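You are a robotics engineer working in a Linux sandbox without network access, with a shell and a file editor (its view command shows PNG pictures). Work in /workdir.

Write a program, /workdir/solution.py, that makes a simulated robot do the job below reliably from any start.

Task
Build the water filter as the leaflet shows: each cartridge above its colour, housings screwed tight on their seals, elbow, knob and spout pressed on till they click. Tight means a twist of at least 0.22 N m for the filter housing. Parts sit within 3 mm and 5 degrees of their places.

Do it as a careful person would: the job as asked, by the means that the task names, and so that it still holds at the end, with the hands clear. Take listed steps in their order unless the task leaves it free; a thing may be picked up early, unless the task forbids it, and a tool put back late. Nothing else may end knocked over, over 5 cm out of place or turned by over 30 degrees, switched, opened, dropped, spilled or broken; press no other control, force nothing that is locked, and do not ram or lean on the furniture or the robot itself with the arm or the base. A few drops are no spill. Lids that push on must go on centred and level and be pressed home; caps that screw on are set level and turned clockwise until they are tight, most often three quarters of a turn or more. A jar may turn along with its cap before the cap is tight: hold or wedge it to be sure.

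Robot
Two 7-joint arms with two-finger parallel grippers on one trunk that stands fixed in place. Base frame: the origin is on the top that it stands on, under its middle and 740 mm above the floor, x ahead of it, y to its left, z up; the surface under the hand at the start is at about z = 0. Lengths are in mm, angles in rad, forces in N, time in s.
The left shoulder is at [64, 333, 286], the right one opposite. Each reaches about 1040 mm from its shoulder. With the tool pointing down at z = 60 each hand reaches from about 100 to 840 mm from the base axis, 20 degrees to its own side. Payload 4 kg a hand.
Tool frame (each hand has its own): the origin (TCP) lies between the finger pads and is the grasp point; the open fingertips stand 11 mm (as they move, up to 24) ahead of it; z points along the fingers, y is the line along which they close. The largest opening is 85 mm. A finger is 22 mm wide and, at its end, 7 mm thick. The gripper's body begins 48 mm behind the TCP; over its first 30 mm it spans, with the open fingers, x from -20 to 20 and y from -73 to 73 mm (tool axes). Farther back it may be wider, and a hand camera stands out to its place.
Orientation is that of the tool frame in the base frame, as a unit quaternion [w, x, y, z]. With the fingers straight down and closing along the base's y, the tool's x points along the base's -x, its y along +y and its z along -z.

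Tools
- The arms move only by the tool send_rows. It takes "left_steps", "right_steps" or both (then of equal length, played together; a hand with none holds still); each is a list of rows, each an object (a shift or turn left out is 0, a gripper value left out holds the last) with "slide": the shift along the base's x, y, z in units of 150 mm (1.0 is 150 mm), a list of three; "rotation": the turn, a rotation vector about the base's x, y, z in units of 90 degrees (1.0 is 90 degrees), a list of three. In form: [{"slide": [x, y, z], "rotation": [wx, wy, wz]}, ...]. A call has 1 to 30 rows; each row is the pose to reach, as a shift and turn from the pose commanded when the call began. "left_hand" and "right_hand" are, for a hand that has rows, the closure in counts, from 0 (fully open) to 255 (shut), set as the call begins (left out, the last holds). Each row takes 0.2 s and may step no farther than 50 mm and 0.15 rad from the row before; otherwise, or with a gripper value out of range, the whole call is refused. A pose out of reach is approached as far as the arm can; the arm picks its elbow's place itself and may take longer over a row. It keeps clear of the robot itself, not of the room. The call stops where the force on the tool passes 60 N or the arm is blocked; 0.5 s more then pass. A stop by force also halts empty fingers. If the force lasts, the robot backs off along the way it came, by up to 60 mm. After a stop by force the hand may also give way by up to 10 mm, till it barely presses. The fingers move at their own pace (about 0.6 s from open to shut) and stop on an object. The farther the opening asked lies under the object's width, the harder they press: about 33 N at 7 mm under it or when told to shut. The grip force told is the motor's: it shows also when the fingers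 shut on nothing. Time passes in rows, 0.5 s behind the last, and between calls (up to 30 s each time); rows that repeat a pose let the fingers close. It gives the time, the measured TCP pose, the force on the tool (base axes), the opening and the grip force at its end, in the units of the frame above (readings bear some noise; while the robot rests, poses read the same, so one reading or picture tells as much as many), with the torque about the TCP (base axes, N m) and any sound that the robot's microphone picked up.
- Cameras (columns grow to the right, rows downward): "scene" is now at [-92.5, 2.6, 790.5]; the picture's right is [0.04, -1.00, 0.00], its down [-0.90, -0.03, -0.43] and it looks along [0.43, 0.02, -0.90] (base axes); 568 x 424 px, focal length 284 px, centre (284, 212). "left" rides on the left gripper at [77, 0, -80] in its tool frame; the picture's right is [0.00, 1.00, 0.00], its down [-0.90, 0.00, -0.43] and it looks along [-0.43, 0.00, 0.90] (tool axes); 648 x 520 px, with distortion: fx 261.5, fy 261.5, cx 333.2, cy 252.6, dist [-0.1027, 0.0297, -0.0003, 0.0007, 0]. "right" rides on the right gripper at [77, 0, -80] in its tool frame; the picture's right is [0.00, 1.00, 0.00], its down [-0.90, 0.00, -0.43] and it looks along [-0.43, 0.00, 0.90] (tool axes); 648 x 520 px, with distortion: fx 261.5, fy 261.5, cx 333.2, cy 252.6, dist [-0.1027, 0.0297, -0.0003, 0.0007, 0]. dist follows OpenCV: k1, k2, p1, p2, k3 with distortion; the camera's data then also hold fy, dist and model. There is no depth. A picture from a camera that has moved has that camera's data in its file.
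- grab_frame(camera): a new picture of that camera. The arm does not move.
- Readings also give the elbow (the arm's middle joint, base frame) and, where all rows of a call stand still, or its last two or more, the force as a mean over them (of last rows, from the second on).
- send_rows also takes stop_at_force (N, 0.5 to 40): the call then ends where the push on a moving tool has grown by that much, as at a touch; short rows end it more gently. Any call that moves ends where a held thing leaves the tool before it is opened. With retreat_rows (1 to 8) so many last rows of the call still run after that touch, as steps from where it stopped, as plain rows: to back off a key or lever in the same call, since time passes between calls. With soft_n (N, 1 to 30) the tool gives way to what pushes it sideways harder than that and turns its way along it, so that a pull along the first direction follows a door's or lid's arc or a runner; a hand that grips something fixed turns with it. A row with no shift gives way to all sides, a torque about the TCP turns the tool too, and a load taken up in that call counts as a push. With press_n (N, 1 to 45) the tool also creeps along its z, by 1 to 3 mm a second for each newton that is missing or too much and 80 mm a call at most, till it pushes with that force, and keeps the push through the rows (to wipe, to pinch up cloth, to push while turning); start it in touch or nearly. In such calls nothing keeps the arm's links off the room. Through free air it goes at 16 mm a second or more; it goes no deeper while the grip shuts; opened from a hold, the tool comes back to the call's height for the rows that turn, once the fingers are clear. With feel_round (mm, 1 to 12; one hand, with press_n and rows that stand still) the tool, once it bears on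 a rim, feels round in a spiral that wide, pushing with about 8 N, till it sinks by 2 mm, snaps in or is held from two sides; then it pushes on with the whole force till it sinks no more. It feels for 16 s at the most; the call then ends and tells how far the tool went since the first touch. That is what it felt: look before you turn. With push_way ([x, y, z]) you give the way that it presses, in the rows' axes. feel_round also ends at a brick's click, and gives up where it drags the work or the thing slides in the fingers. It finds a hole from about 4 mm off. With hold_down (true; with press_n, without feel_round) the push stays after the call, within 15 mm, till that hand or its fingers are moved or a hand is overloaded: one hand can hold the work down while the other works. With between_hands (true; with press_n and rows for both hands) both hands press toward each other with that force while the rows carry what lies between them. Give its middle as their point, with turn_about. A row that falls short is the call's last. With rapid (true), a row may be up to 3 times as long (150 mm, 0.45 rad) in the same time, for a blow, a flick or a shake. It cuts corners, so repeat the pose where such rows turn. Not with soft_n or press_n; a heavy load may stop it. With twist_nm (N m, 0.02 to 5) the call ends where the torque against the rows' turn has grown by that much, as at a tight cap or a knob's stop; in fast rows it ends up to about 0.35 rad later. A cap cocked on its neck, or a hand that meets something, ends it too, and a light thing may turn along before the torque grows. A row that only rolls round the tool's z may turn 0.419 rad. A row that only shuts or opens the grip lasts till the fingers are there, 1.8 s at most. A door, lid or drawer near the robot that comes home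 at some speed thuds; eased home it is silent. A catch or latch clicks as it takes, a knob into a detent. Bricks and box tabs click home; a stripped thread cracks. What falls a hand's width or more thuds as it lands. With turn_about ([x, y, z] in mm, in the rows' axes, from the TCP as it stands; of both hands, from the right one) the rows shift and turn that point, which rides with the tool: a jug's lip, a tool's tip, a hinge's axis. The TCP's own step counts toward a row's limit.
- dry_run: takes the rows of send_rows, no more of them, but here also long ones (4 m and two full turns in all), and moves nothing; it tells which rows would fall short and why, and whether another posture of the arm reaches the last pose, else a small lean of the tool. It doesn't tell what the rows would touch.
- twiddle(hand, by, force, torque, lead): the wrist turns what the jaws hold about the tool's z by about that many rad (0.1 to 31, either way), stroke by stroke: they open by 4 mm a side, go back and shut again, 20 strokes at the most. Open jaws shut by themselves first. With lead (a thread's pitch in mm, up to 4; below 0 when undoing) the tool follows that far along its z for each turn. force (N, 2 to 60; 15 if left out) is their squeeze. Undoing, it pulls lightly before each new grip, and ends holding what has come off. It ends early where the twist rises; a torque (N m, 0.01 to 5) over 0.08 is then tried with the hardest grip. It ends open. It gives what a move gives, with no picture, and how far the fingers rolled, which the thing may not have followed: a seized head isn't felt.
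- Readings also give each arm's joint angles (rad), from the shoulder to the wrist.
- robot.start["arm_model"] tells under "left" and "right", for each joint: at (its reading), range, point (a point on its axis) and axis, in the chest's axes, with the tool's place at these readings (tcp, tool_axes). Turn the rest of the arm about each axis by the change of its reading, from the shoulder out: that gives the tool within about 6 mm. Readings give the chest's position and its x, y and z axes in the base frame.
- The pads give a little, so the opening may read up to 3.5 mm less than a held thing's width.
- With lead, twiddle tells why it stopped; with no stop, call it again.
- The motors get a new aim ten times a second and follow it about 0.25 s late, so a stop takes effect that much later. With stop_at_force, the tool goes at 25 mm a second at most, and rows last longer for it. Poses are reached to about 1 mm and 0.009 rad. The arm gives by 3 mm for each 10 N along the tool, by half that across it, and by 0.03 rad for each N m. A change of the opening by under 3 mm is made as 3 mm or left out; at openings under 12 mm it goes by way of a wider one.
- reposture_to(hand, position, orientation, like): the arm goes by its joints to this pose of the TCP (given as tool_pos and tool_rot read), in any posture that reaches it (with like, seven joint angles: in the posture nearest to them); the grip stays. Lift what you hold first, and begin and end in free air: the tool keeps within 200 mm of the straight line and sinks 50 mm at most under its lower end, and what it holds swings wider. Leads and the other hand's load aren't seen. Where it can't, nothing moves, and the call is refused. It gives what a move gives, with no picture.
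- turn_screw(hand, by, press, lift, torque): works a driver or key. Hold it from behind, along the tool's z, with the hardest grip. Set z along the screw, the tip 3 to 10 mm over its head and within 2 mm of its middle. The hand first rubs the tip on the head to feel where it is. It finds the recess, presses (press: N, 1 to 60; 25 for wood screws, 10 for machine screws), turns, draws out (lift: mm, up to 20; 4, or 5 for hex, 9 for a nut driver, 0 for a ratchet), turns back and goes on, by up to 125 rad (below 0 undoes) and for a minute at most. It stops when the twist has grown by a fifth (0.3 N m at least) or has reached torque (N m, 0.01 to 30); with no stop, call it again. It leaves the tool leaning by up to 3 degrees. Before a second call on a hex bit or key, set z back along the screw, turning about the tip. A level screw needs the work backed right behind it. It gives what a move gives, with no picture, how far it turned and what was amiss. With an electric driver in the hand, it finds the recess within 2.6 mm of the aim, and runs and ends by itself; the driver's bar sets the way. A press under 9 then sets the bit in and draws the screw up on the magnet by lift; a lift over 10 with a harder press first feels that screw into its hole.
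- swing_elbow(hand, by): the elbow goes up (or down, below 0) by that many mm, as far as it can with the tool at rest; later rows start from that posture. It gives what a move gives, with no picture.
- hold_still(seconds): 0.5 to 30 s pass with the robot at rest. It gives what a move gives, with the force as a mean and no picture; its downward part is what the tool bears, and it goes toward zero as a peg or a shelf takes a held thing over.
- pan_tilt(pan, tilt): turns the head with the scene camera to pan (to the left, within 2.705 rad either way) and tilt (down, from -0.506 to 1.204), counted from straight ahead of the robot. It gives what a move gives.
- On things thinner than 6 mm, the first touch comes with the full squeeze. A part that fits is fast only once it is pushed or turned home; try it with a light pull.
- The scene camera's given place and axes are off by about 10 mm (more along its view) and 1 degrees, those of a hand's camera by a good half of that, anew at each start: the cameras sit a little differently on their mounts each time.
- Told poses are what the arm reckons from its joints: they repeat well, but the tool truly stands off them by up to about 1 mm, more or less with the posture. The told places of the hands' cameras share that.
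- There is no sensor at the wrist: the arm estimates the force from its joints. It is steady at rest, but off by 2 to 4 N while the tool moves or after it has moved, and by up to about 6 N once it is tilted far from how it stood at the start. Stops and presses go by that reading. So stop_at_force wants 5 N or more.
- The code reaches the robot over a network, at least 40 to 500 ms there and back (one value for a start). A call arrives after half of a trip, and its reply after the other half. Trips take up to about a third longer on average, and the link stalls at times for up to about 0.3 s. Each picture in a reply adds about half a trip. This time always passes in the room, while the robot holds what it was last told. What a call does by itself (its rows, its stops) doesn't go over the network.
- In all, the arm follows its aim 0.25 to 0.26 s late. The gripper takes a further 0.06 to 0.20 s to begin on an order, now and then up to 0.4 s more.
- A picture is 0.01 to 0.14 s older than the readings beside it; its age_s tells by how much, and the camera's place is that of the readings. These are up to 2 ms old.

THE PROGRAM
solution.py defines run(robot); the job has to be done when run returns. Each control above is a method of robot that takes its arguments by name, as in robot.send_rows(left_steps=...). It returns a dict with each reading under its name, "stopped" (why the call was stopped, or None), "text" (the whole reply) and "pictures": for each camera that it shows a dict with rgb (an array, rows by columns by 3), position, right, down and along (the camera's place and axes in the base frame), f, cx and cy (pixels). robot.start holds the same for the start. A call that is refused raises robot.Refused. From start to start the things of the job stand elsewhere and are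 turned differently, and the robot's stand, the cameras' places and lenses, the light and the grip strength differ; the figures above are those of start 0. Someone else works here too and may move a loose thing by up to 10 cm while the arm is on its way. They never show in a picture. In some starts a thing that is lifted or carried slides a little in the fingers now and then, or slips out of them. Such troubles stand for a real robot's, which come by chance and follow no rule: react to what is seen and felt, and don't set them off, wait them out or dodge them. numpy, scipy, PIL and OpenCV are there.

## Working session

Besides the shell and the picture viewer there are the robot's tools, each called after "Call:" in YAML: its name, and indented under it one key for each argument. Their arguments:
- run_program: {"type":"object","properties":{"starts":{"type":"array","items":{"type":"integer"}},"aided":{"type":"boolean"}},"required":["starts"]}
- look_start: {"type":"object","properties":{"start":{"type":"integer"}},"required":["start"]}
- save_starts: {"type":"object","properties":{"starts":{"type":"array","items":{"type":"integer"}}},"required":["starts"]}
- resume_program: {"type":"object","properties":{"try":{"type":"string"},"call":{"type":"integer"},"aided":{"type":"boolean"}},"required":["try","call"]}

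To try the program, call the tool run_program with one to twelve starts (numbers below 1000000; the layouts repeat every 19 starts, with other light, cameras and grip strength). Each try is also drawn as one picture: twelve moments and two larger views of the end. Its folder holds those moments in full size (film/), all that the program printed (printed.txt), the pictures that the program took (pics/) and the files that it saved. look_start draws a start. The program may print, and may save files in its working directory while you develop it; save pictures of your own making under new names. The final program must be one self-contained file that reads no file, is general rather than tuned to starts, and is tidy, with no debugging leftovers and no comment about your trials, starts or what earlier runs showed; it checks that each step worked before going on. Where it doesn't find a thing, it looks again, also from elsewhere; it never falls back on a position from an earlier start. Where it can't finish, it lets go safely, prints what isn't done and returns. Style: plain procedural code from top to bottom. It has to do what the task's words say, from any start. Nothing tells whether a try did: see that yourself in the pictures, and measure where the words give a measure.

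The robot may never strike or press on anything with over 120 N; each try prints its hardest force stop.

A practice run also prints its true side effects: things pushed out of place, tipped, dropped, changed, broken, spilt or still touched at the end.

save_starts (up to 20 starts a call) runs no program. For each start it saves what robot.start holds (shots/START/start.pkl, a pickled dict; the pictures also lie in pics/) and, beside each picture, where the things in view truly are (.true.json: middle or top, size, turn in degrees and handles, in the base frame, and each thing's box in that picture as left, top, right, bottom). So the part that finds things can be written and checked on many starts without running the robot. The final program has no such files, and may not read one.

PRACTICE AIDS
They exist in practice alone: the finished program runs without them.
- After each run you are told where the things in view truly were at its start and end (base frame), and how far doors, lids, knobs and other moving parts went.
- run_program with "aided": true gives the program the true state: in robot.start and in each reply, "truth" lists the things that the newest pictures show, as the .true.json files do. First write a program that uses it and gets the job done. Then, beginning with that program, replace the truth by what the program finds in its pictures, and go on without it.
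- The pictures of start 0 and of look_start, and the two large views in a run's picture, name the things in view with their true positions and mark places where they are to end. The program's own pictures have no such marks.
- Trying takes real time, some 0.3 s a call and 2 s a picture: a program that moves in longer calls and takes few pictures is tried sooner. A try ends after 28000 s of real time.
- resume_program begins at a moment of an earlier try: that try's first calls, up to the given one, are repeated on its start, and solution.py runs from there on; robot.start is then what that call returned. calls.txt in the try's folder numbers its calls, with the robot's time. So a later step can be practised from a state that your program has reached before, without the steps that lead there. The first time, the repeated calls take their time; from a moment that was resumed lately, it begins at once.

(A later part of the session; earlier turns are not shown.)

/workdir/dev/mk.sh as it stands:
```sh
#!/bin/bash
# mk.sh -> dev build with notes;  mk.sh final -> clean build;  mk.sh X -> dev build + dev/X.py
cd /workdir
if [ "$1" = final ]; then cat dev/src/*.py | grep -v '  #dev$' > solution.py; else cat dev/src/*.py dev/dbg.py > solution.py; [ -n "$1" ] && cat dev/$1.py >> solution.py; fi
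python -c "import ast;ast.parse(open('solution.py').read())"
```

```bash
cd /workdir/dev; cat src/40_plan.py; cat dbg.py
```

```text
# ---------------------------------------------------------------- choosing grips

RISE = {"seal": 35, "cartridge": 40, "housing": 105, "knob": 35, "elbow": 35, "spout": 35}  # start of the way down
STEEPEST = {"seal": 0, "cartridge": 55, "housing": 0, "knob": 45, "elbow": 45, "spout": 75}  # tilt of the last grip
STROKE = 90  # degrees by which a housing is screwed on at a time
# Ways to take a part: the frame of the pinch, the width there, how far the pinch lies behind the fingertips, how far
# a slanting hand is set aside, the fingers' tilts from the frame's z, the hand's turns round that axis, and a cost.
ALL_ROUND, FINELY, ACROSS, ASKEW = range(0, 360, 30), range(0, 360, 15), (90, 270), (75, 90, 105, 255, 270, 285)
TAKES = {
    "seal": [(shift(0, 22.5, 2.5) @ turn("x", -lean), 5, bite, 0, (0,), ALL_ROUND, cost)
             for lean, bite, cost in ((0, 2.2, 0), (20, 3.7, 0), (30, 3.7, 1.5))],
    "cartridge": [(shift(z=68), 33, 14, 0, (0, 20), ALL_ROUND, 0),
                  (shift(z=60), 33, 12, 0, (40, 55, 70, 90), FINELY, 0),
                  (shift(z=40), 33, 12, 0, (90, 110, 130), FINELY, 1)],
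    "housing": [(shift(z=76), 49, 13, 0, (0,), ALL_ROUND, 0), (shift(z=62), 49, 13, 0, (35, 45, 60, 75), FINELY, 0),
                (shift(z=48), 49, 13, 0, (90, 105, 120, 135), FINELY, 0)],
    "knob": [(shift(z=14), 26, 8, 0, (0, 20), ALL_ROUND, 0), (shift(z=14), 26, 6, 0, (32, 45, 60), ALL_ROUND, 0.5),
             (shift(z=12), 26, 8, 0, (90,), ALL_ROUND, 1), (shift(z=9), 26, 6, 0, (120, 135, 160), ALL_ROUND, 1)],
    "elbow": [(shift(8.75, 0, 32.5), 34.5, 12, 0, (0, 15), ACROSS, 0), (shift(z=30), 17, 10, 0, (0,), (0, 180), 0.5),
              (shift(8.75, 0, 32.5), 34.5, 8, 8.5, (30, 45, 65, 90, 115, 135), ACROSS, 0.3),
              (shift(z=20.6) @ turn("y", 90), 41.3, 8, 6, (50, 70, 90, 110, 130), ACROSS, 1.5)],
    "spout": [(shift(z=28), 23, 9, 5.5, (45, 60, 75, 90, 105, 120, 135), ASKEW, 0),
              (shift(z=30), 23, 8, 0, (50, 70), (0, 30, 60, 120, 150, 210, 240, 300, 330), 1),
              *[(shift(x, 0, z), 9, 7, 4, (70, 90, 110), ASKEW, 8 + x / 20) for x, z in ((0, 59), (0, 85), (52, 95))]],
}


def back(tools, distance):
    """Tool poses drawn back along the fingers."""
    return tools @ shift(z=-distance)


def lowest(tools, balls):
    """How low these spheres, which ride on the tool, reach at each of its poses."""
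    return (place(tools, balls[:, :3])[..., 2] - balls[:, 3]).min(-1)


def part_gap(kind, pose, centres, radii):
    """The least gap, for each row of spheres, to a part at this pose."""
    return np.min([(depth_field(piece, pose, centres) - radii).min(1) for piece in SHAPES[kind]], 0)


@cache
def grips_of(kind):
    """For each way to take a part, its grips. Those of one family differ only by a turn round the part's axis."""
    lists = []
    for frame, width, bite, aside, tilts, turns, cost in TAKES[kind]:
        grips, bulk = [], hand_balls(width + 9)
        bulk = bulk[bulk[:, 2] < -15]
        for tilt, flip, a in product(tilts, (0, 180), turns):
            pinch = turn("z", a) @ frame if kind in ROUND else frame @ turn("z", a)
            offset = shift(aside * np.cos(np.radians(tilt)), 0, bite - tip_reach(width))
            tool = pinch @ turn("y", 180 - tilt) @ offset @ turn("z", flip)
            centres = np.array([place(back(tool, distance), bulk[:, :3]) for distance in (0, 15, 30)])
            if part_gap(kind, np.eye(4), centres, bulk[:, 3]).min() > 1 and (tilt or not flip or kind == "seal"):
                grips.append(SimpleNamespace(tool=tool, width=width, bite=bite, tilt=tilt, cost=cost + tilt / 45,
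                                             family=(len(lists), tilt, flip, a * (kind not in ROUND))))
        lists.append(grips)
    return lists


def odd_grips(kind, pose):
    """Like grips_of, for a part that is hemmed in at this pose: pinches of any piece of it, at any slant."""
    pinches = [(frame_along(place(pose @ piece.pose, z * UP[None])[0], (pose @ piece.pose)[:3, 2]), 2 * piece.half[0])
               for piece in SHAPES[kind] if piece.half[1] > 3.5
               for z in np.arange(-(piece.half[1] // 9), piece.half[1] // 9 + 1) * 7]
    angles = np.array(list(product(FINELY, range(0, 181, 15), (0, 180))))
    turns = np.tile(np.eye(4), (len(angles), 1, 1))
    turns[:, :3, :3] = Rotation.from_euler("ZYZ", angles, degrees=True).as_matrix()
    ways = [(frame @ turns, width) for frame, width in pinches]
    if kind == "cartridge":  # end to end
        ways.append((pose @ shift(z=40) @ turn("x", 90) @ np.array([turn("y", a) for a in FINELY]), 80))
    lists = []
    for frames, width in ways:
        frames, balls = frames[(frames[:, 2, 2] < -0.2) & (np.abs(frames[:, 2, 1]) < 0.55)], hand_balls(width + 3)
        tools = np.vstack([inverse(pose) @ frames @ shift(aside, 0, 7 - tip_reach(width)) for aside in (0, -7, 7)])
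        centres = np.hstack([place(back(tools, distance), balls[:, :3]) for distance in (0, 15)])
        gaps = part_gap(kind, np.eye(4), centres, np.tile(balls[:, 3], 2))
        lists.append([SimpleNamespace(tool=tools[k], width=width, bite=7, tilt=180, family=(len(lists), k % 3),
                                      cost=2 * (k >= len(frames)) + 20 / width + 2 * (pose[2] @ tools[k, :, 2]) + 2)
                      for k in np.flatnonzero(gaps > 0)])
    return lists


def grip_gap(hand, thing, tools, width, opening, floor=1):
    """The least gap round the hand as it comes to these poses, or leaves them, with that opening."""
    if thing.kind == "seal":  # the fingertips may touch what it lies on
        tools = shift(z=3) @ tools
    wide = hand_balls(min(opening, OPEN))
    gap = np.where((lowest(tools, np.vstack([wide, finger_balls(width)])) > floor) & (tools[:, 2, 2] < 0.1), FAR, -1.0)
    for distance in (0, 20, 45):
        alive = np.flatnonzero(gap > 0)
        if len(alive):
            centres = place(back(tools[alive], distance), wide[:, :3])
            gap[alive] = np.minimum.reduce([gap[alive], room_gap(centres, wide[:, 3], thing, table=False),
                                            trunk_gap(centres, wide[:, 3], BESIDE[hand])])
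    return gap


def picks_of(thing, pose, steepest=180, lean=0.55, odd=False):
    """The ways, cheapest first, in which a hand can take a part that rests at this pose."""
    picks, lean = {}, lean if abs(pose[2, 2]) < 0.995 or thing.kind == "seal" else 0.2
    for grips, hand in product(odd_grips(thing.kind, pose) if odd else grips_of(thing.kind), HANDS):
        grips = [grip for grip in grips
                 if grip.tilt <= steepest and pose[2] @ grip.tool[:, 2] < 0.1 and abs(pose[2] @ grip.tool[:, 1]) < lean]
        if not grips:
            continue
        tools, width = pose @ np.array([grip.tool for grip in grips]), grips[0].width
        floor = lowest(tools, np.vstack([finger_balls(min(width + 15, OPEN)), finger_balls(width)]))
        shy = np.clip((1.3 - floor) / np.maximum(-tools[:, 2, 2], 0.1), 0, max(grips[0].bite - 4, 0))  # of the table
        tools[:, :3, 3] -= shy[:, None] * tools[:, :3, 2]
        costs, openings = np.full(len(grips), np.inf), np.zeros(len(grips))
        for spare, extra in ((13, 0),) if thing.kind == "seal" else ((24, 0), (15, 0.5), (9, 1.5), (6, 4))[odd:3 + odd]:
            gap = grip_gap(hand, thing, tools, width, width + spare)
            cost = np.where(gap > 1.5, extra + 0.3 * np.maximum(10 - gap, 0), np.inf)
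            openings[cost < costs] = width + spare
            costs = np.minimum(costs, cost)
        costs += [grip.cost for grip in grips] + 4 * np.abs(tools[:, 2, 1]) + 0.1 * shy
        clear = np.argsort(costs)[:min(np.isfinite(costs).sum(), 30 if odd else len(costs))]
        ways = [[back(tool, 50), tool, shift(z=50) @ tool] for tool in tools[clear]]
        for cost, index, joints in rank_ways(hand, ways, costs[clear]):
            k = clear[index]
            pick = SimpleNamespace(hand=hand, grip=grips[k], hold=back(grips[k].tool, shy[k]), opening=openings[k],
                                   joints=joints, cost=cost)
            picks.setdefault((hand, grips[k].family), pick)
    return sorted(picks.values(), key=lambda pick: pick.cost)


def hooked(target, in_hand, tilt, beyond):
    """The tool's pose that holds a seal over a neck with its far side tilted down and set out beyond the neck,
    and with the inner fingertip just above the rim."""
    hold = inverse(in_hand)
    pinch = turn("z", heading(hold[:3, 3])) @ shift(24)
    tool = target @ pinch @ shift(-beyond) @ turn("y", -tilt) @ inverse(pinch) @ hold
    tip = np.array([(x, y * np.sign(in_hand[1, 3]), tip_reach(7)) for x in (-11, 11) for y in (3.6, 10.6)])
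    return shift(z=target[2, 3] - place(tool, tip)[:, 2].min()) @ tool


def choose_put(hand, thing, in_hand, width, targets, costs):
    """The best of these target poses for a part that the hand holds in this way."""
    if not targets:
        return None
    tools = np.array(targets) @ inverse(in_hand)
    ends = np.array([hooked(target, in_hand, 7, 0) for target in targets]) if thing.kind == "seal" else tools
    gap = grip_gap(hand, thing, ends, width, width + 9, -1)
    clear = np.flatnonzero(gap > 1.5)
    rolls = (0, -STROKE / 2, -STROKE, -STROKE / 2) if thing.kind == "housing" and targets[0][2, 3] > DECK else (0,)
    ways = [[shift(z=RISE[thing.kind]) @ t, *[end @ turn("z", angle) for angle in rolls], back(end, 50)]
            for t, end in zip(tools[clear], ends[clear])]
    for cost, index, joints in rank_ways(hand, ways, (costs + 0.3 * np.maximum(10 - gap, 0))[clear]):
        return SimpleNamespace(target=targets[clear[index]], joints=joints, cost=cost)
    return None


def choose_move(thing, picks, targets, costs):
    """The cheapest way for one hand to take a part with one of these picks to one of the targets."""
    best = None
    for pick in picks:
        if best and pick.cost + min(costs) + 1 > best.cost:
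            break
        put = choose_put(pick.hand, thing, inverse(pick.hold), pick.grip.width, targets, costs)
        if put and (not best or pick.cost + put.cost < best.cost):
            best = SimpleNamespace(pick=pick, targets=targets, costs=costs, cost=pick.cost + put.cost, last=False)
    return best


def turned_round(pose, step=30):
    return [pose @ turn("z", a) for a in range(0, 360, step)]


def free_spots(thing, count=3):
    """Places on the table, apart from each other, with room all round and in easy reach."""
    x, y = (v.ravel() for v in np.meshgrid(np.arange(130, 520, 15.0), S.base.pose[1, 3] + np.arange(-400, 360, 15.0)))
    room = np.full(len(x), np.inf)
    for z in (5, 40, 110):
        centres = np.c_[x, y, np.full(len(x), z)][:, None]
        gaps = [np.minimum(room_gap(centres, r, thing, table=False), trunk_gap(centres, r + 40)) for r in (0, FAR)]
        room = np.minimum(room, np.where(gaps[0] < FAR, gaps[0], FAR + gaps[1]))
    reach = np.array([np.hypot(x - 60, y - side) for side in (330, -330)])
    score = (room - 0.15 * np.maximum(reach - 620, 0).sum(0) - 0.2 * np.maximum(330 - reach, 0).sum(0)
             - 0.02 * np.linalg.norm(np.c_[x, y] - S.base.pose[:2, 3], axis=1))
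    score[room < 45] = -np.inf
    spots = []
    while len(spots) < count and np.isfinite(score.max()):
        best = np.argmax(score)
        spots.append(shift(x[best], y[best]))
        score[np.hypot(x - x[best], y - y[best]) < 110] = -np.inf
    return spots


def stands():
    """The poses of a part whose stem is set into the board's stands."""
    return [S.board.pose @ shift(0, y, STAND_TOP - STEM_LENGTH) for y in STANDS]


def rests(thing, pose):
    """Where a part can be left between two grips: upright places, then ones where it lies on the same side as at
    this pose. Each is a list of like poses."""
    spots = free_spots(thing)
    if thing.kind == "seal":
        return [turned_round(shift(z=7) @ spot) for spot in spots], []
    if thing.kind in ROUND:
        upright = [turned_round(spot) for spot in spots]
    else:
        taken = [other.pose[:3, 3] for other in S.things if other.pose is not None and other is not thing]
        upright = [[turned] for stand in stands() for turned in turned_round(stand, 45)
                   if all(np.linalg.norm(stand[:3, 3] - point) > 15 for point in taken)]
    flat = [turned @ lying(thing.kind, 1 if pose[2, 1] * lying(thing.kind)[2, 1] > -0.5 else -1)
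            for spot in spots for turned in turned_round(spot, 45)]
    step = 360 if thing.kind not in ROUND else 30 if pose[2, 2] < -0.9 else 180
    return upright, [turned_round(rest, step) for rest in flat]


def resting_places(thing, pose):
    """All poses at which a part may be left for a while, and their costs. As a last resort it is let down
    turned as it is at this pose, to settle as it will."""
    upright, flat = rests(thing, pose)
    as_it_is = shift(*-middle_of(thing.kind, pose)[:2], -place(pose, points_of(thing.kind))[:, 2].min()) @ pose
    spares = [[turned @ as_it_is for turned in turned_round(spot, 45)] for spot in free_spots(thing)]
    groups = [(upright, 0 if thing.kind in ROUND else 8), (flat, 4)]
    groups += [([[shift(z=z) @ spare for spare in poses] for poses in spares], 20 + 0.7 * z) for z in (0, 9, 20)]
    places = [(rest, cost) for group, cost in groups for poses in group for rest in poses]
    return [rest for rest, _ in places], np.array([cost for _, cost in places], float)


def plan_clearing(thing):
    """A move that takes a part from where it is to a free place, or None."""
    targets, costs = resting_places(thing, thing.pose)
    for odd in (False, True) if targets else ():
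        move = choose_move(thing, picks_of(thing, thing.pose, odd=odd)[:12], targets, costs)
        if move:
            return move
    return None


def shove_starts(thing, frame, opening):
    """Tool poses with the fingertips just behind a part, to shove it along the frame's x, and their costs."""
    leans, tilts, asides = (0, -10, 10, -17, 17, -25, 25), (0, -15, 15, -30, 30), (0, -4, 4, -8, 8)
    ways = np.array(list(product(leans, tilts, range(0, 360, 90), asides)))
    tools, fingers = np.tile(np.eye(4), (len(ways), 1, 1)), finger_balls(opening)
    tools[:, :3, :3] = Rotation.from_euler("XYZ", ways[:, :3] + (0, 180, 0), degrees=True).as_matrix()
    tools[:, 1, 3] = ways[:, 3]
    tools = back(frame @ tools, tip_reach(opening))
    tools[:, 2, 3] += max(place(thing.pose, points_of(thing.kind))[:, 2].min(), 0) + 2.5 - lowest(tools, fingers)
    for _ in range(45):
        gaps = part_gap(thing.kind, thing.pose, place(tools, fingers[:, :3]), fingers[:, 3])
        tools[gaps < 4, :3, 3] -= 2 * frame[:3, 0]
    return tools, np.abs(ways) @ (0.03, 0.03, 0, 0.15) + ways[:, 2] % 180 / 45 + 2 * (opening == 0)


def plan_shove(thing):
    """For a part that no grip fits: a shove over the table to where it has more room, or None."""
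    points, balls, lengths = place(thing.pose, points_of(thing.kind)), balls_of(thing.kind), np.arange(15, 181, 15.0)
    middle = np.average(place(thing.pose, balls[:, :3]), 0, balls[:, 3] ** 2)
    snug, shoves = min(room_gap(points[None], 0, thing, table=False)[0], 0) - 1, []
    for angle, opening in product(heading(S.base.pose[:3, 0]) + np.arange(0, 360, 15), (14, 0)):
        frame = shift(*middle) @ turn("z", angle)
        slides = lengths[:, None, None] * frame[:3, 0]
        free = np.cumprod(room_gap(points + slides, 0, thing, table=False) > snug).sum()
        if free < 2:
            continue
        (tools, costs), column = shove_starts(thing, frame, opening), middle + np.outer((20, 60, 110), UP)
        for slide in np.vstack([np.zeros(3), slides[:free, 0]]):
            gap = grip_gap("left" if middle[1] > 0 else "right", thing, shift(*slide) @ tools, opening, opening)
            tools, costs = tools[gap > 1.5], np.maximum(costs, costs - 0.3 * (gap - 6))[gap > 1.5]
            if not len(tools):
                break
            room = room_gap((column + slide)[:, None], 30, thing, table=False).mean()
            if np.linalg.norm(slide) > 20:
                shoves.append((costs.min() + 0.03 * np.linalg.norm(slide) - 0.3 * room, slide, opening, tools, costs))
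    fallback = None
    for _, slide, opening, tools, costs in sorted(shoves, key=lambda shove: shove[0])[:25]:
        order = np.argsort(costs)[:20]
        ways = [[back(tool, 50), tool, shift(*slide) @ tool, back(shift(*slide) @ tool, 50)] for tool in tools[order]]
        options = [(cost, hand, tools[order[index]], joints) for hand in HANDS
                   for cost, index, joints in rank_ways(hand, ways, costs[order])[:1]]
        if options:
            _, hand, tool, joints = min(options, key=lambda option: option[0])
            shove = SimpleNamespace(hand=hand, tool=tool, joints=joints, opening=opening, slide=slide)
            if len(picks_of(thing, shift(*slide) @ thing.pose)) > 1:
                return shove
            fallback = fallback or shove
    return fallback


def gets_walled_in(thing):
    """Whether a part lies so near the base that it could not be gripped once the housings stand."""
    if (np.abs(place(inverse(S.base.pose), middle_of(thing.kind, thing.pose)[None])[0, :2]) > (160, 210)).any():
        return False
    furniture = S.furniture
    S.furniture = furniture + [turned([(27.2, DECK), (27.2, 131)], S.base.pose @ shift(y=y)) for y in NECKS]
    picks, S.furniture = picks_of(thing, thing.pose), furniture
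    return len(picks) < 2


def plan_next_move(thing, goals):
    """The first move on the cheapest way to one of the goals, by way of up to three resting places; or None."""
    picks = picks_of(thing, thing.pose)
    targets, costs, steepest = goals, np.zeros(len(goals)), STEEPEST[thing.kind]
    best = choose_move(thing, [pick for pick in picks if pick.grip.tilt <= steepest], targets, costs)
    if best:
        best.last = True
    upright, flat = rests(thing, thing.pose)
    for level, places in enumerate((upright + flat * (thing.kind == "spout"), flat, upright + flat), 1):
        if not picks or best and best.cost < picks[0].cost + 8 * level:
            break
        onward = []
        for poses in sorted(places, key=lambda poses: S.dice.random())[:24]:
            move = len(onward) < 6 and choose_move(thing, picks_of(thing, poses[0], steepest, 0.2)[:8], targets, costs)
            if move:
                onward.append((poses, move.cost + 5))
        if onward:
            targets = [pose for poses, _ in onward for pose in poses]
            costs, steepest = np.array([cost for poses, cost in onward for _ in poses]), 90
            move = choose_move(thing, picks, targets, costs)
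            best = move if move and (not best or move.cost < best.cost) else best
    return best



# ---- dev instrumentation (never in the final build)
import pickle, time
np.set_printoptions(precision=2,suppress=True,linewidth=200)
DBG=SimpleNamespace(f=None,truth={},log=[],t0=time.time(),n=0,pic=0,notes=[])
TRUE_NAME={'housing':'filter housing','seal':'housing seal','white cartridge':'sediment cartridge','black cartridge':'carbon cartridge','orange cartridge':'mineral cartridge','knob':'valve knob','elbow':'inlet elbow','spout':'swivel spout'}
def note(text,thing=None,pose=None,share=0):
    if DBG.f is None: DBG.f=open('dbg.txt','w')
    s=f"{DBG.n:4d} p{DBG.pic:03d} {S.read.get('clock',0):6.1f} {text}"
    if thing is not None:
        DBG.notes.append(dict(n=DBG.n,pic=DBG.pic,text=text,name=thing.name,kind=thing.kind,pose=pose,share=share,world=[(t.kind,t.name,t.pose) for t in S.things],held={h:(t.kind,t.name,t.in_hand,t.width) for h,t in S.held.items() if t}))
        s+=f' {thing.name}'
        if pose is not None:
            m=(pose@shift(*{'elbow':(8.75,0,21),'spout':(22.5,0,65),'base':(0,0,25),'board':(0,0,12),'housing':(0,0,46),'cartridge':(0,0,40),'knob':(0,0,11.5),'seal':(0,0,2.5)}[thing.kind]))[:3,3]
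            s+=f" {share:.2f} at {m[0]:.1f},{m[1]:.1f},{m[2]:.1f} tilt {angle_between(pose[:3,2],UP):.1f} yaw {heading(pose[:3,0]):.1f}"
            c=DBG.truth.get(TRUE_NAME.get(thing.name,thing.name))
            if c:
                t=min(c,key=lambda t:np.linalg.norm(m-t['centre'])); d=m-t['centre']
                s+=f" | err {d[0]:.1f},{d[1]:.1f},{d[2]:.1f} true tilt {t['tilt']} yaw {t['yaw']}"
    DBG.f.write(s+'\n'); DBG.f.flush()
def note_call(name,a,r):
    h=a.get('hand') or ('left' if 'left_steps' in a else 'right')
    opts={k:v for k,v in a.items() if k in('press_n','feel_round','stop_at_force','by','left_hand','right_hand')}
    if r.get('stopped') or r.get('heard') or 'press_n' in a or name=='twiddle' or a.get(h+'_hand')==255:
        note(f"  {name} {h} {opts} p {r[h+'_tool_pos']} F {r[h+'_contact_force']} w {r[h+'_grip_width']} {r.get('heard') or ''} {str(r.get('stopped') or '')[:110]} {r.get('fingers rolled','')}")
class Rec:
    def __init__(s,robot):
        s._r=robot; s.start=robot.start; s.Refused=robot.Refused; DBG.log.append(dict(name='start',args={},out=robot.start)); s.see(robot.start,True)
    def see(s,r,keep):
        new={}
        for t in r.get('truth') or []: new.setdefault(t['name'],[]).append(t)
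        for k,v in new.items(): DBG.truth[k]=v+[u for u in DBG.truth.get(k,[]) if len(v)<3 and k in('filter housing','housing seal') and all(np.linalg.norm(np.subtract(u['centre'],w['centre']))>5 for w in v)][:3-len(v)]
    def __getattr__(s,n):
        f=getattr(s._r,n)
        def g(**k):
            DBG.n+=1
            try: r=f(**k)
            except s.Refused as e:
                DBG.log.append(dict(name=n,args=k,out=None,err=str(e))); note('  REFUSED '+str(e)[:150]); raise
            if n=='grab_frame': DBG.pic=DBG.n; s.see(r,False)
            o=dict(r)
            if o.get('pictures'): o['pictures']={c:{**p,'rgb':cv2.imencode('.png',p['rgb'])[1]} for c,p in o['pictures'].items()}
            DBG.log.append(dict(name=n,args=k,out=o)); return r
        return g
_run=run
def run(robot):
    try: _run(Rec(robot))
    finally:
        pickle.dump(DBG.log,open('log.pkl','wb')); pickle.dump(dict(notes=DBG.notes,mounts=S.mounts,wall=getattr(S,'wall',0),heights=getattr(S,'dev_heights',None),base_place=getattr(S,'base_place',None)),open('notes.pkl','wb')); print('real',round(time.time()-DBG.t0),'cpu',round(time.process_time()))
```

```bash
cd /workdir/dev; cat x7.py; cat > x9.py <<'E'
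_steps=steps_of_job
def steps_of_job(c): return _steps(c)[:3]
E
./mk.sh x9; grep -c "held thing left" ../runs/06[56]_start*/dbg.txt | grep -v ':0'; grep -l -E "seal: " ../runs/06[256]_start*/printed.txt
```

```text
exec(open('/workdir/dev/resume.py').read())
FROM=('055_start104',696)
def body():
    k=S.things[8]
    for rest in (lying('knob'), turned_over('knob',np.eye(4))):
        for attempt in range(4):
            try:
                if k.pose is None and not S.held[S.hand]: search(k)
                targets=[t@rest for spot in free_spots(k) for t in turned_round(spot,45)]
                targets=[t@turn('z',a) for t in targets for a in range(0,360,30)]
                move=choose_move(k,picks_of(k,k.pose),targets,np.zeros(len(targets)))
                note(f"move {move.pick.hand} {move.pick.grip.family}")
                pick_up(k,move.pick); set_aside(move.pick.hand,move.targets,move.costs)
                break
            except Setback as why:
                print('test setback',why); get_clear()
        p=k.pose; lose(k); print(search(k),'axis was',p[:3,2],'is',k.pose[:3,2])
    k.pose=turned_over('knob',k.pose)   # a wrong belief
    print(install(*steps_of_job(['white','black','orange'])[-3]))
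../runs/065_start126/dbg.txt:2
../runs/065_start130/dbg.txt:1
../runs/065_start132/dbg.txt:1
../runs/065_start133/dbg.txt:1
../runs/065_start134/dbg.txt:1
../runs/066_start141/dbg.txt:2
../runs/066_start144/dbg.txt:1
../runs/066_start146/dbg.txt:1
../runs/066_start147/dbg.txt:2
../runs/062_start112/printed.txt
../runs/062_start117/printed.txt
../runs/062_start123/printed.txt
../runs/065_start126/printed.txt
../runs/065_start130/printed.txt
../runs/065_start132/printed.txt
../runs/066_start137/printed.txt
../runs/066_start141/printed.txt
../runs/066_start146/printed.txt
../runs/066_start147/printed.txt
```

Call:
run_program:
  starts: [112,117,123,126,130,132,137,141,146,147,133,134]
  aided: true

```text
start 112: the program ran to its end; ended at 382 s after 201 calls; force stops 0; side effects: none; picture: runs/067_start112/film.png
truly, at the start (base frame, mm): housing seal middle [255.0, 376.0, 19.0], turned -96.0 degrees; sediment cartridge middle [458.0, 156.0, 40.0], turned -88.0 degrees; housing seal middle [245.0, 291.0, 19.0], turned -96.0 degrees; carbon cartridge middle [465.0, 93.0, 40.0], turned -129.0 degrees; housing seal middle [236.0, 207.0, 19.0], turned -96.0 degrees; mineral cartridge middle [432.0, 26.0, 40.0], turned 34.0 degrees; filter housing middle [413.0, 601.0, 26.0], turned 47.0 degrees; filter housing middle [111.0, 476.0, 26.0], turned 72.0 degrees; filter housing middle [433.0, 474.0, 26.0], turned -60.0 degrees; inlet elbow middle [476.0, 275.0, 8.0], turned 86.0 degrees; valve knob middle [390.0, -45.0, 12.0], turned 7.0 degrees; swivel spout middle [230.0, 119.0, 12.0], turned -48.0 degrees; tap cover middle [400.0, -135.0, 19.0], turned -90.0 degrees; knurled clamp ring middle [320.0, -140.0, 12.0], turned -90.0 degrees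; filter base middle [365.0, 260.0, 25.0], turned -90.0 degrees; new tap cartridge middle [243.0, -145.0, 37.0], turned -90.0 degrees
truly, at the end (base frame, mm): housing seal middle [366.0, 175.0, 37.0], turned -70.0 degrees; sediment cartridge middle [458.0, 156.0, 40.0], turned -88.0 degrees; housing seal middle [366.0, 346.0, 37.0], turned -69.0 degrees; carbon cartridge middle [465.0, 93.0, 40.0], turned -129.0 degrees; housing seal middle [365.0, 260.0, 37.0], turned -68.0 degrees; mineral cartridge middle [432.0, 26.0, 40.0], turned 34.0 degrees; filter housing middle [413.0, 601.0, 26.0], turned 47.0 degrees; filter housing middle [111.0, 476.0, 26.0], turned 72.0 degrees; filter housing middle [433.0, 474.0, 26.0], turned -60.0 degrees; inlet elbow middle [476.0, 275.0, 8.0], turned 86.0 degrees; valve knob middle [390.0, -45.0, 12.0], turned 7.0 degrees; swivel spout middle [230.0, 119.0, 12.0], turned -48.0 degrees
real 913 cpu 138

start 117: the program ran to its end; ended at 453 s after 236 calls; force stops 0; side effects: none; picture: runs/067_start117/film.png
truly, at the start (base frame, mm): housing seal middle [264.0, 391.0, 19.0], turned -90.0 degrees; sediment cartridge middle [451.0, 277.0, 40.0], turned -165.0 degrees; housing seal middle [264.0, 306.0, 19.0], turned -90.0 degrees; carbon cartridge middle [180.0, 290.0, 40.0], turned 166.0 degrees; housing seal middle [265.0, 221.0, 19.0], turned -90.0 degrees; mineral cartridge middle [405.0, 102.0, 40.0], turned -176.0 degrees; filter housing middle [70.0, 552.0, 26.0], turned -115.0 degrees; filter housing middle [238.0, 627.0, 26.0], turned 101.0 degrees; filter housing middle [447.0, 635.0, 26.0], turned -72.0 degrees; inlet elbow middle [449.0, 347.0, 8.0], turned 104.0 degrees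; valve knob middle [137.0, 440.0, 12.0], turned -13.0 degrees; swivel spout middle [224.0, 79.0, 9.0], turned 47.0 degrees; tap cover middle [400.0, -35.0, 19.0], turned -90.0 degrees; knurled clamp ring middle [320.0, -40.0, 12.0], turned -90.0 degrees; new tap cartridge middle [243.0, -45.0, 37.0], turned -90.0 degrees; tap handle middle [450.0, -145.0, 13.0], turned -90.0 degrees
truly, at the end (base frame, mm): housing seal middle [365.0, 445.0, 37.0], turned -97.0 degrees; sediment cartridge middle [451.0, 277.0, 40.0], turned -165.0 degrees; housing seal middle [366.0, 360.0, 37.0], turned -90.0 degrees; carbon cartridge middle [180.0, 290.0, 40.0], turned 166.0 degrees; housing seal middle [365.0, 276.0, 37.0], turned -90.0 degrees; mineral cartridge middle [405.0, 102.0, 40.0], turned -176.0 degrees; filter housing middle [70.0, 552.0, 26.0], turned -115.0 degrees; filter housing middle [238.0, 627.0, 26.0], turned 101.0 degrees; filter housing middle [447.0, 635.0, 26.0], turned -72.0 degrees; inlet elbow middle [449.0, 347.0, 8.0], turned 104.0 degrees; valve knob middle [137.0, 440.0, 12.0], turned -13.0 degrees; swivel spout middle [224.0, 79.0, 9.0], turned 47.0 degrees
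real 931 cpu 136

start 123: the program ran to its end; ended at 550 s after 333 calls; force stops 0; side effects: none; picture: runs/067_start123/film.png
truly, at the start (base frame, mm): housing seal middle [256.0, 164.0, 19.0], turned -91.0 degrees; sediment cartridge middle [42.0, -188.0, 40.0], turned 129.0 degrees; housing seal middle [254.0, 79.0, 19.0], turned -91.0 degrees; carbon cartridge middle [146.0, -1.0, 40.0], turned 163.0 degrees; housing seal middle [253.0, -6.0, 19.0], turned -91.0 degrees; mineral cartridge middle [452.0, 205.0, 40.0], turned 147.0 degrees; filter housing middle [348.0, 316.0, 26.0], turned 180.0 degrees; filter housing middle [140.0, 197.0, 26.0], turned 55.0 degrees; filter housing middle [191.0, 365.0, 26.0], turned 33.0 degrees; inlet elbow middle [265.0, 433.0, 8.0], turned 150.0 degrees; valve knob middle [428.0, -153.0, 12.0], turned 20.0 degrees; swivel spout middle [112.0, -147.0, 9.0], turned 48.0 degrees; filter base middle [365.0, 60.0, 25.0], turned -90.0 degrees; filter leaflet middle [605.0, 116.0, 133.0], turned -94.0 degrees; seal board middle [254.0, 79.0, 12.0], turned -91.0 degrees
truly, at the end (base frame, mm): housing seal middle [364.0, -25.0, 37.0], turned -123.0 degrees; sediment cartridge middle [42.0, -188.0, 40.0], turned 129.0 degrees; housing seal middle [363.0, 146.0, 37.0], turned -56.0 degrees; carbon cartridge middle [146.0, -1.0, 40.0], turned 163.0 degrees; housing seal middle [363.0, 61.0, 37.0], turned -55.0 degrees; mineral cartridge middle [452.0, 205.0, 40.0], turned 147.0 degrees; filter housing middle [348.0, 316.0, 26.0], turned 180.0 degrees; filter housing middle [140.0, 197.0, 26.0], turned 55.0 degrees; filter housing middle [191.0, 365.0, 26.0], turned 33.0 degrees; inlet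 elbow middle [265.0, 433.0, 8.0], turned 150.0 degrees; valve knob middle [428.0, -153.0, 12.0], turned 20.0 degrees; swivel spout middle [112.0, -147.0, 9.0], turned 48.0 degrees
seal: the seal slipped out of the fingers
real 1030 cpu 160

start 126: the program ran to its end; ended at 594 s after 295 calls; force stops 0; side effects: none; picture: runs/067_start126/film.png
truly, at the start (base frame, mm): housing seal middle [259.0, 341.0, 19.0], turned -97.0 degrees; sediment cartridge middle [231.0, -17.0, 40.0], turned -178.0 degrees; housing seal middle [249.0, 257.0, 19.0], turned -97.0 degrees; carbon cartridge middle [58.0, 140.0, 40.0], turned 47.0 degrees; housing seal middle [238.0, 172.0, 19.0], turned -97.0 degrees; mineral cartridge middle [468.0, 354.0, 40.0], turned -8.0 degrees; filter housing middle [337.0, 494.0, 26.0], turned 5.0 degrees; filter housing middle [459.0, 435.0, 26.0], turned -23.0 degrees; inlet elbow middle [473.0, 514.0, 8.0], turned 41.0 degrees; valve knob middle [146.0, 278.0, 12.0], turned -61.0 degrees; swivel spout middle [448.0, 43.0, 9.0], turned 21.0 degrees; tap cover middle [400.0, -135.0, 19.0], turned -90.0 degrees; knurled clamp ring middle [320.0, -140.0, 12.0], turned -90.0 degrees; new tap cartridge middle [243.0, -145.0, 37.0], turned -90.0 degrees; tap handle middle [450.0, -245.0, 13.0], turned -90.0 degrees; filter base middle [365.0, 260.0, 25.0], turned -90.0 degrees
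truly, at the end (base frame, mm): housing seal middle [365.0, 261.0, 37.0], turned -65.0 degrees; sediment cartridge middle [231.0, -17.0, 40.0], turned -178.0 degrees; housing seal middle [364.0, 346.0, 37.0], turned -147.0 degrees; carbon cartridge middle [58.0, 140.0, 40.0], turned 47.0 degrees; housing seal middle [365.0, 176.0, 37.0], turned -73.0 degrees; mineral cartridge middle [468.0, 354.0, 40.0], turned -8.0 degrees; filter housing middle [337.0, 494.0, 26.0], turned 5.0 degrees; filter housing middle [459.0, 435.0, 26.0], turned -23.0 degrees; inlet elbow middle [473.0, 514.0, 8.0], turned 41.0 degrees; valve knob middle [146.0, 278.0, 12.0], turned -61.0 degrees; swivel spout middle [448.0, 43.0, 9.0], turned 21.0 degrees
seal: the seal does not lie flat round its neck
real 1103 cpu 190

start 130: the program ran to its end; ended at 576 s after 311 calls; force stops 0; side effects: none; picture: runs/067_start130/film.png
truly, at the start (base frame, mm): housing seal middle [251.0, 425.0, 19.0], turned -86.0 degrees; sediment cartridge middle [162.0, 334.0, 40.0], turned -50.0 degrees; housing seal middle [258.0, 340.0, 19.0], turned -86.0 degrees; carbon cartridge middle [301.0, 129.0, 40.0], turned 108.0 degrees; housing seal middle [264.0, 255.0, 19.0], turned -86.0 degrees; mineral cartridge middle [132.0, -38.0, 40.0], turned -131.0 degrees; filter housing middle [305.0, 665.0, 26.0], turned 106.0 degrees; filter housing middle [187.0, 701.0, 26.0], turned 85.0 degrees; inlet elbow middle [461.0, 424.0, 8.0], turned 178.0 degrees; valve knob middle [442.0, 62.0, 12.0], turned -48.0 degrees; swivel spout middle [367.0, 28.0, 9.0], turned -35.0 degrees; filter base middle [365.0, 360.0, 25.0], turned -90.0 degrees; filter leaflet middle [617.0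, 333.0, 133.0], turned -91.0 degrees; tap cover middle [428.0, -46.0, 19.0], turned -89.0 degrees; knurled clamp ring middle [348.0, -53.0, 12.0], turned -89.0 degrees; seal board middle [258.0, 340.0, 12.0], turned -86.0 degrees
truly, at the end (base frame, mm): housing seal middle [365.0, 361.0, 37.0], turned -135.0 degrees; sediment cartridge middle [162.0, 334.0, 40.0], turned -50.0 degrees; housing seal middle [366.0, 445.0, 37.0], turned -89.0 degrees; carbon cartridge middle [301.0, 129.0, 40.0], turned 108.0 degrees; housing seal middle [365.0, 275.0, 37.0], turned -63.0 degrees; mineral cartridge middle [132.0, -38.0, 40.0], turned -131.0 degrees; filter housing middle [305.0, 665.0, 26.0], turned 106.0 degrees; filter housing middle [103.0, 538.0, 26.0], turned 83.0 degrees; inlet elbow middle [461.0, 424.0, 8.0], turned 178.0 degrees; valve knob middle [442.0, 62.0, 12.0], turned -48.0 degrees; swivel spout middle [367.0, 28.0, 9.0], turned -35.0 degrees
seal: the seal does not lie flat round its neck
real 1069 cpu 184

start 132: the program ran to its end; ended at 393 s after 255 calls; force stops 0; side effects: none; picture: runs/067_start132/film.png
truly, at the start (base frame, mm): housing seal middle [202.0, 162.0, 19.0], turned -90.0 degrees; sediment cartridge middle [99.0, -147.0, 40.0], turned 115.0 degrees; housing seal middle [201.0, 77.0, 19.0], turned -90.0 degrees; carbon cartridge middle [200.0, -160.0, 40.0], turned 154.0 degrees; housing seal middle [201.0, -8.0, 19.0], turned -90.0 degrees; mineral cartridge middle [406.0, -166.0, 40.0], turned -88.0 degrees; filter housing middle [415.0, -31.0, 26.0], turned 5.0 degrees; filter housing middle [321.0, 355.0, 26.0], turned 92.0 degrees; filter housing middle [412.0, 126.0, 26.0],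 turned -161.0 degrees; inlet elbow middle [110.0, 165.0, 8.0], turned -88.0 degrees; valve knob middle [395.0, -281.0, 12.0], turned -112.0 degrees; swivel spout middle [16.0, -134.0, 9.0], turned -28.0 degrees; filter leaflet middle [559.0, 10.0, 133.0], turned -90.0 degrees; filter base middle [315.0, 10.0, 25.0], turned -90.0 degrees; seal board middle [201.0, 77.0, 12.0], turned -90.0 degrees; tap cover middle [350.0, -385.0, 19.0], turned -90.0 degrees
truly, at the end (base frame, mm): housing seal middle [315.0, -74.0, 37.0], turned -30.0 degrees; sediment cartridge middle [99.0, -147.0, 40.0], turned 115.0 degrees; housing seal middle [315.0, 10.0, 37.0], turned -94.0 degrees; carbon cartridge middle [200.0, -160.0, 40.0], turned 154.0 degrees; housing seal middle [314.0, 96.0, 37.0], turned -64.0 degrees; mineral cartridge middle [406.0, -166.0, 40.0], turned -88.0 degrees; filter housing middle [415.0, -31.0, 26.0], turned 5.0 degrees; filter housing middle [321.0, 355.0, 26.0], turned 92.0 degrees; filter housing middle [412.0, 126.0, 26.0], turned -161.0 degrees; inlet elbow middle [110.0, 165.0, 8.0], turned -88.0 degrees; valve knob middle [395.0, -281.0, 12.0], turned -112.0 degrees; swivel spout middle [16.0, -134.0, 9.0], turned -28.0 degrees
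real 927 cpu 138

start 137: the program ran to its end; ended at 810 s after 429 calls; force stops 0; side effects: none; picture: runs/067_start137/film.png
truly, at the start (base frame, mm): housing seal middle [206.0, 131.0, 19.0], turned -93.0 degrees; sediment cartridge middle [168.0, -257.0, 40.0], turned 29.0 degrees; housing seal middle [202.0, 46.0, 19.0], turned -93.0 degrees; carbon cartridge middle [465.0, 76.0, 40.0], turned -53.0 degrees; housing seal middle [198.0, -39.0, 19.0], turned -93.0 degrees; mineral cartridge middle [318.0, -172.0, 40.0], turned 124.0 degrees; filter housing middle [460.0, 175.0, 26.0], turned -85.0 degrees; filter housing middle [90.0, 200.0, 26.0], turned -68.0 degrees; filter housing middle [413.0, 300.0, 26.0], turned -93.0 degrees; inlet elbow middle [313.0, 413.0, 8.0], turned 31.0 degrees; valve knob middle [460.0, -122.0, 12.0], turned -25.0 degrees; swivel spout middle [206.0, -134.0, 12.0], turned -94.0 degrees; filter base middle [365.0, 60.0, 25.0], turned -90.0 degrees; filter leaflet middle [612.0, 78.0, 133.0], turned -89.0 degrees; seal board middle [202.0, 46.0, 12.0], turned -93.0 degrees
truly, at the end (base frame, mm): housing seal middle [365.0, 61.0, 37.0], turned -29.0 degrees; sediment cartridge middle [168.0, -257.0, 40.0], turned 29.0 degrees; housing seal middle [364.0, 145.0, 37.0], turned -27.0 degrees; carbon cartridge middle [465.0, 76.0, 40.0], turned -53.0 degrees; housing seal middle [364.0, -25.0, 37.0], turned -60.0 degrees; mineral cartridge middle [318.0, -172.0, 40.0], turned 124.0 degrees; filter housing middle [460.0, 175.0, 26.0], turned -85.0 degrees; filter housing middle [90.0, 200.0, 26.0], turned -68.0 degrees; filter housing middle [413.0, 300.0, 26.0], turned -93.0 degrees;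 inlet elbow middle [313.0, 413.0, 8.0], turned 31.0 degrees; valve knob middle [460.0, -122.0, 12.0], turned -25.0 degrees; swivel spout middle [205.0, -134.0, 12.0], turned -93.0 degrees
real 1266 cpu 306

start 141: the program ran to its end; ended at 478 s after 279 calls; force stops 0; side effects: none; picture: runs/067_start141/film.png
truly, at the start (base frame, mm): housing seal middle [222.0, 162.0, 19.0], turned -86.0 degrees; sediment cartridge middle [395.0, -168.0, 40.0], turned -13.0 degrees; housing seal middle [228.0, 78.0, 19.0], turned -86.0 degrees; carbon cartridge middle [113.0, -53.0, 40.0], turned -97.0 degrees; housing seal middle [233.0, -7.0, 19.0], turned -86.0 degrees; mineral cartridge middle [454.0, -16.0, 40.0], turned -169.0 degrees; filter housing middle [179.0, 319.0, 26.0], turned 28.0 degrees; filter housing middle [441.0, 399.0, 26.0], turned -60.0 degrees; filter housing middle [316.0, 407.0, 26.0], turned 145.0 degrees; inlet elbow middle [341.0, 294.0, 8.0], turned -56.0 degrees; valve knob middle [366.0, -248.0, 12.0], turned 32.0 degrees; swivel spout middle [276.0, -237.0, 9.0], turned -166.0 degrees; filter base middle [365.0, 60.0, 25.0], turned -90.0 degrees; filter leaflet middle [607.0, 84.0, 133.0], turned -87.0 degrees; seal board middle [228.0, 78.0, 12.0], turned -86.0 degrees
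truly, at the end (base frame, mm): housing seal middle [365.0, -25.0, 37.0], turned -124.0 degrees; sediment cartridge middle [395.0, -168.0, 40.0], turned -13.0 degrees; housing seal middle [364.0, 145.0, 37.0], turned -53.0 degrees; carbon cartridge middle [113.0, -53.0, 40.0], turned -97.0 degrees; housing seal middle [364.0, 60.0, 37.0], turned -47.0 degrees; mineral cartridge middle [454.0, -16.0, 40.0], turned -169.0 degrees; filter housing middle [179.0, 319.0, 26.0], turned 28.0 degrees; filter housing middle [441.0, 399.0, 26.0], turned -60.0 degrees; filter housing middle [316.0, 407.0, 26.0], turned 145.0 degrees; inlet elbow middle [341.0, 294.0, 8.0], turned -56.0 degrees; valve knob middle [366.0, -248.0, 12.0], turned 32.0 degrees; swivel spout middle [276.0, -237.0, 9.0], turned -166.0 degrees
real 962 cpu 142

start 146: the program ran to its end; ended at 399 s after 253 calls; force stops 0; side effects: none; picture: runs/067_start146/film.png
truly, at the start (base frame, mm): housing seal middle [206.0, 182.0, 19.0], turned -89.0 degrees; sediment cartridge middle [273.0, -163.0, 40.0], turned 15.0 degrees; housing seal middle [208.0, 97.0, 19.0], turned -89.0 degrees; carbon cartridge middle [36.0, -102.0, 40.0], turned 139.0 degrees; housing seal middle [209.0, 12.0, 19.0], turned -89.0 degrees; mineral cartridge middle [98.0, -10.0, 40.0], turned -78.0 degrees; filter housing middle [274.0, 348.0, 26.0], turned -154.0 degrees; filter housing middle [232.0, 451.0, 26.0], turned -19.0 degrees; filter housing middle [512.0, 392.0, 26.0], turned 164.0 degrees; inlet elbow middle [334.0, 494.0, 8.0], turned 110.0 degrees; valve knob middle [132.0, -144.0, 12.0], turned 168.0 degrees; swivel spout middle [383.0, 29.0, 9.0], turned 77.0 degrees;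 filter base middle [315.0, 110.0, 25.0], turned -90.0 degrees; filter leaflet middle [567.0, 96.0, 133.0], turned -87.0 degrees; seal board middle [208.0, 97.0, 12.0], turned -89.0 degrees; tap cover middle [350.0, -285.0, 19.0], turned -90.0 degrees
truly, at the end (base frame, mm): housing seal middle [317.0, 111.0, 37.0], turned -62.0 degrees; sediment cartridge middle [273.0, -163.0, 40.0], turned 15.0 degrees; housing seal middle [317.0, 196.0, 37.0], turned 2.0 degrees; carbon cartridge middle [36.0, -102.0, 40.0], turned 139.0 degrees; housing seal middle [316.0, 25.0, 37.0], turned -89.0 degrees; mineral cartridge middle [98.0, -10.0, 40.0], turned -78.0 degrees; filter housing middle [274.0, 348.0, 26.0], turned -154.0 degrees; filter housing middle [232.0, 451.0, 26.0], turned -19.0 degrees; filter housing middle [512.0, 392.0, 26.0], turned 164.0 degrees; inlet elbow middle [334.0, 494.0, 8.0], turned 110.0 degrees; valve knob middle [132.0, -144.0, 12.0], turned 168.0 degrees; swivel spout middle [383.0, 29.0, 9.0], turned 77.0 degrees
real 888 cpu 128

start 147: the program ran to its end; ended at 322 s after 203 calls; force stops 0; side effects: none; picture: runs/067_start147/film.png
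truly, at the start (base frame, mm): housing seal middle [247.0, 342.0, 19.0], turned -89.0 degrees; sediment cartridge middle [442.0, 113.0, 40.0], turned 0.0 degrees; housing seal middle [248.0, 257.0, 19.0], turned -89.0 degrees; carbon cartridge middle [341.0, -9.0, 40.0], turned 151.0 degrees; housing seal middle [249.0, 172.0, 19.0], turned -89.0 degrees; mineral cartridge middle [456.0, 42.0, 40.0], turned 47.0 degrees; filter housing middle [324.0, 599.0, 26.0], turned -70.0 degrees; filter housing middle [143.0, 477.0, 26.0], turned -151.0 degrees; filter housing middle [265.0, 490.0, 26.0], turned 171.0 degrees; inlet elbow middle [161.0, 253.0, 8.0], turned 153.0 degrees; valve knob middle [332.0, -82.0, 12.0], turned -156.0 degrees; swivel spout middle [140.0, 98.0, 9.0], turned 75.0 degrees; tap cover middle [400.0, -135.0, 19.0], turned -90.0 degrees; knurled clamp ring middle [320.0, -140.0, 12.0], turned -90.0 degrees; new tap cartridge middle [243.0, -145.0, 37.0], turned -90.0 degrees; tap handle middle [450.0, -245.0, 13.0], turned -90.0 degrees
truly, at the end (base frame, mm): housing seal middle [365.0, 260.0, 37.0], turned -65.0 degrees; sediment cartridge middle [442.0, 113.0, 40.0], turned 0.0 degrees; housing seal middle [366.0, 345.0, 37.0], turned -65.0 degrees; carbon cartridge middle [341.0, -9.0, 40.0], turned 151.0 degrees; housing seal middle [365.0, 176.0, 37.0], turned -63.0 degrees; mineral cartridge middle [456.0, 42.0, 40.0], turned 47.0 degrees; filter housing middle [324.0, 599.0, 26.0], turned -70.0 degrees; filter housing middle [143.0, 477.0, 26.0], turned -151.0 degrees; filter housing middle [265.0, 490.0, 26.0], turned 171.0 degrees; inlet elbow middle [161.0, 253.0, 8.0], turned 153.0 degrees; valve knob middle [332.0, -82.0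, 12.0], turned -156.0 degrees; swivel spout middle [140.0, 98.0, 9.0], turned 75.0 degrees
real 968 cpu 168

start 133: the program ran to its end; ended at 606 s after 288 calls; force stops 0; side effects: none; picture: runs/067_start133/film.png
truly, at the start (base frame, mm): housing seal middle [253.0, 79.0, 19.0], turned -89.0 degrees; sediment cartridge middle [411.0, -310.0, 40.0], turned 155.0 degrees; housing seal middle [254.0, -6.0, 19.0], turned -89.0 degrees; carbon cartridge middle [97.0, 16.0, 40.0], turned 74.0 degrees; housing seal middle [255.0, -91.0, 19.0], turned -89.0 degrees; mineral cartridge middle [263.0, -244.0, 40.0], turned -15.0 degrees; filter housing middle [437.0, 371.0, 26.0], turned -2.0 degrees; filter housing middle [345.0, 261.0, 26.0], turned 100.0 degrees; filter housing middle [239.0, 303.0, 26.0], turned 94.0 degrees; inlet elbow middle [169.0, -48.0, 8.0], turned 158.0 degrees; valve knob middle [473.0, -188.0, 12.0], turned 31.0 degrees; swivel spout middle [452.0, -253.0, 9.0], turned -77.0 degrees; filter base middle [365.0, 10.0, 25.0], turned -90.0 degrees; seal board middle [254.0, -6.0, 12.0], turned -89.0 degrees; filter leaflet middle [610.0, 123.0, 133.0], turned -87.0 degrees
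truly, at the end (base frame, mm): housing seal middle [364.0, 10.0, 37.0], turned -90.0 degrees; sediment cartridge middle [411.0, -310.0, 40.0], turned 155.0 degrees; housing seal middle [364.0, 96.0, 37.0], turned -18.0 degrees; carbon cartridge middle [97.0, 16.0, 40.0], turned 74.0 degrees; housing seal middle [364.0, -75.0, 37.0], turned -90.0 degrees; mineral cartridge middle [263.0, -244.0, 40.0], turned -15.0 degrees; filter housing middle [437.0, 371.0, 26.0], turned -2.0 degrees; filter housing middle [345.0, 261.0, 26.0], turned 100.0 degrees; filter housing middle [239.0, 303.0, 26.0], turned 94.0 degrees; inlet elbow middle [169.0, -48.0, 8.0], turned 158.0 degrees; valve knob middle [473.0, -188.0, 12.0], turned 31.0 degrees; swivel spout middle [452.0, -253.0, 9.0], turned -77.0 degrees
seal: the seal slipped out of the fingers
real 1068 cpu 173

start 134: the program ran to its end; ended at 451 s after 265 calls; force stops 0; side effects: none; picture: runs/067_start134/film.png
truly, at the start (base frame, mm): housing seal middle [163.0, 5.0, 19.0], turned -94.0 degrees; sediment cartridge middle [-17.0, -194.0, 40.0], turned -36.0 degrees; housing seal middle [158.0, -80.0, 19.0], turned -94.0 degrees; carbon cartridge middle [337.0, -266.0, 40.0], turned -51.0 degrees; housing seal middle [152.0, -165.0, 19.0], turned -94.0 degrees; mineral cartridge middle [353.0, -57.0, 40.0], turned -163.0 degrees; filter housing middle [306.0, 250.0, 26.0], turned -47.0 degrees; filter housing middle [292.0, 362.0, 26.0], turned -154.0 degrees; filter housing middle [76.0, 223.0, 26.0], turned -172.0 degrees; inlet elbow middle [214.0, 365.0, 8.0], turned 141.0 degrees; valve knob middle [51.0, -238.0, 12.0], turned -154.0 degrees; swivel spout middle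 [353.0, 50.0, 9.0], turned -89.0 degrees; filter leaflet middle [511.0, 29.0, 133.0], turned -90.0 degrees; filter base middle [265.0, 10.0, 25.0], turned -90.0 degrees; seal board middle [158.0, -80.0, 12.0], turned -94.0 degrees
truly, at the end (base frame, mm): housing seal middle [264.0, 95.0, 37.0], turned -67.0 degrees; sediment cartridge middle [-17.0, -194.0, 40.0], turned -36.0 degrees; housing seal middle [264.0, 10.0, 37.0], turned -66.0 degrees; carbon cartridge middle [337.0, -266.0, 40.0], turned -51.0 degrees; housing seal middle [264.0, -74.0, 37.0], turned -65.0 degrees; mineral cartridge middle [353.0, -57.0, 40.0], turned -163.0 degrees; filter housing middle [306.0, 250.0, 26.0], turned -47.0 degrees; filter housing middle [292.0, 362.0, 26.0], turned -154.0 degrees; filter housing middle [76.0, 223.0, 26.0], turned -172.0 degrees; inlet elbow middle [214.0, 365.0, 8.0], turned 141.0 degrees; valve knob middle [51.0, -238.0, 12.0], turned -154.0 degrees; swivel spout middle [353.0, 50.0, 9.0], turned -89.0 degrees
real 908 cpu 131
```

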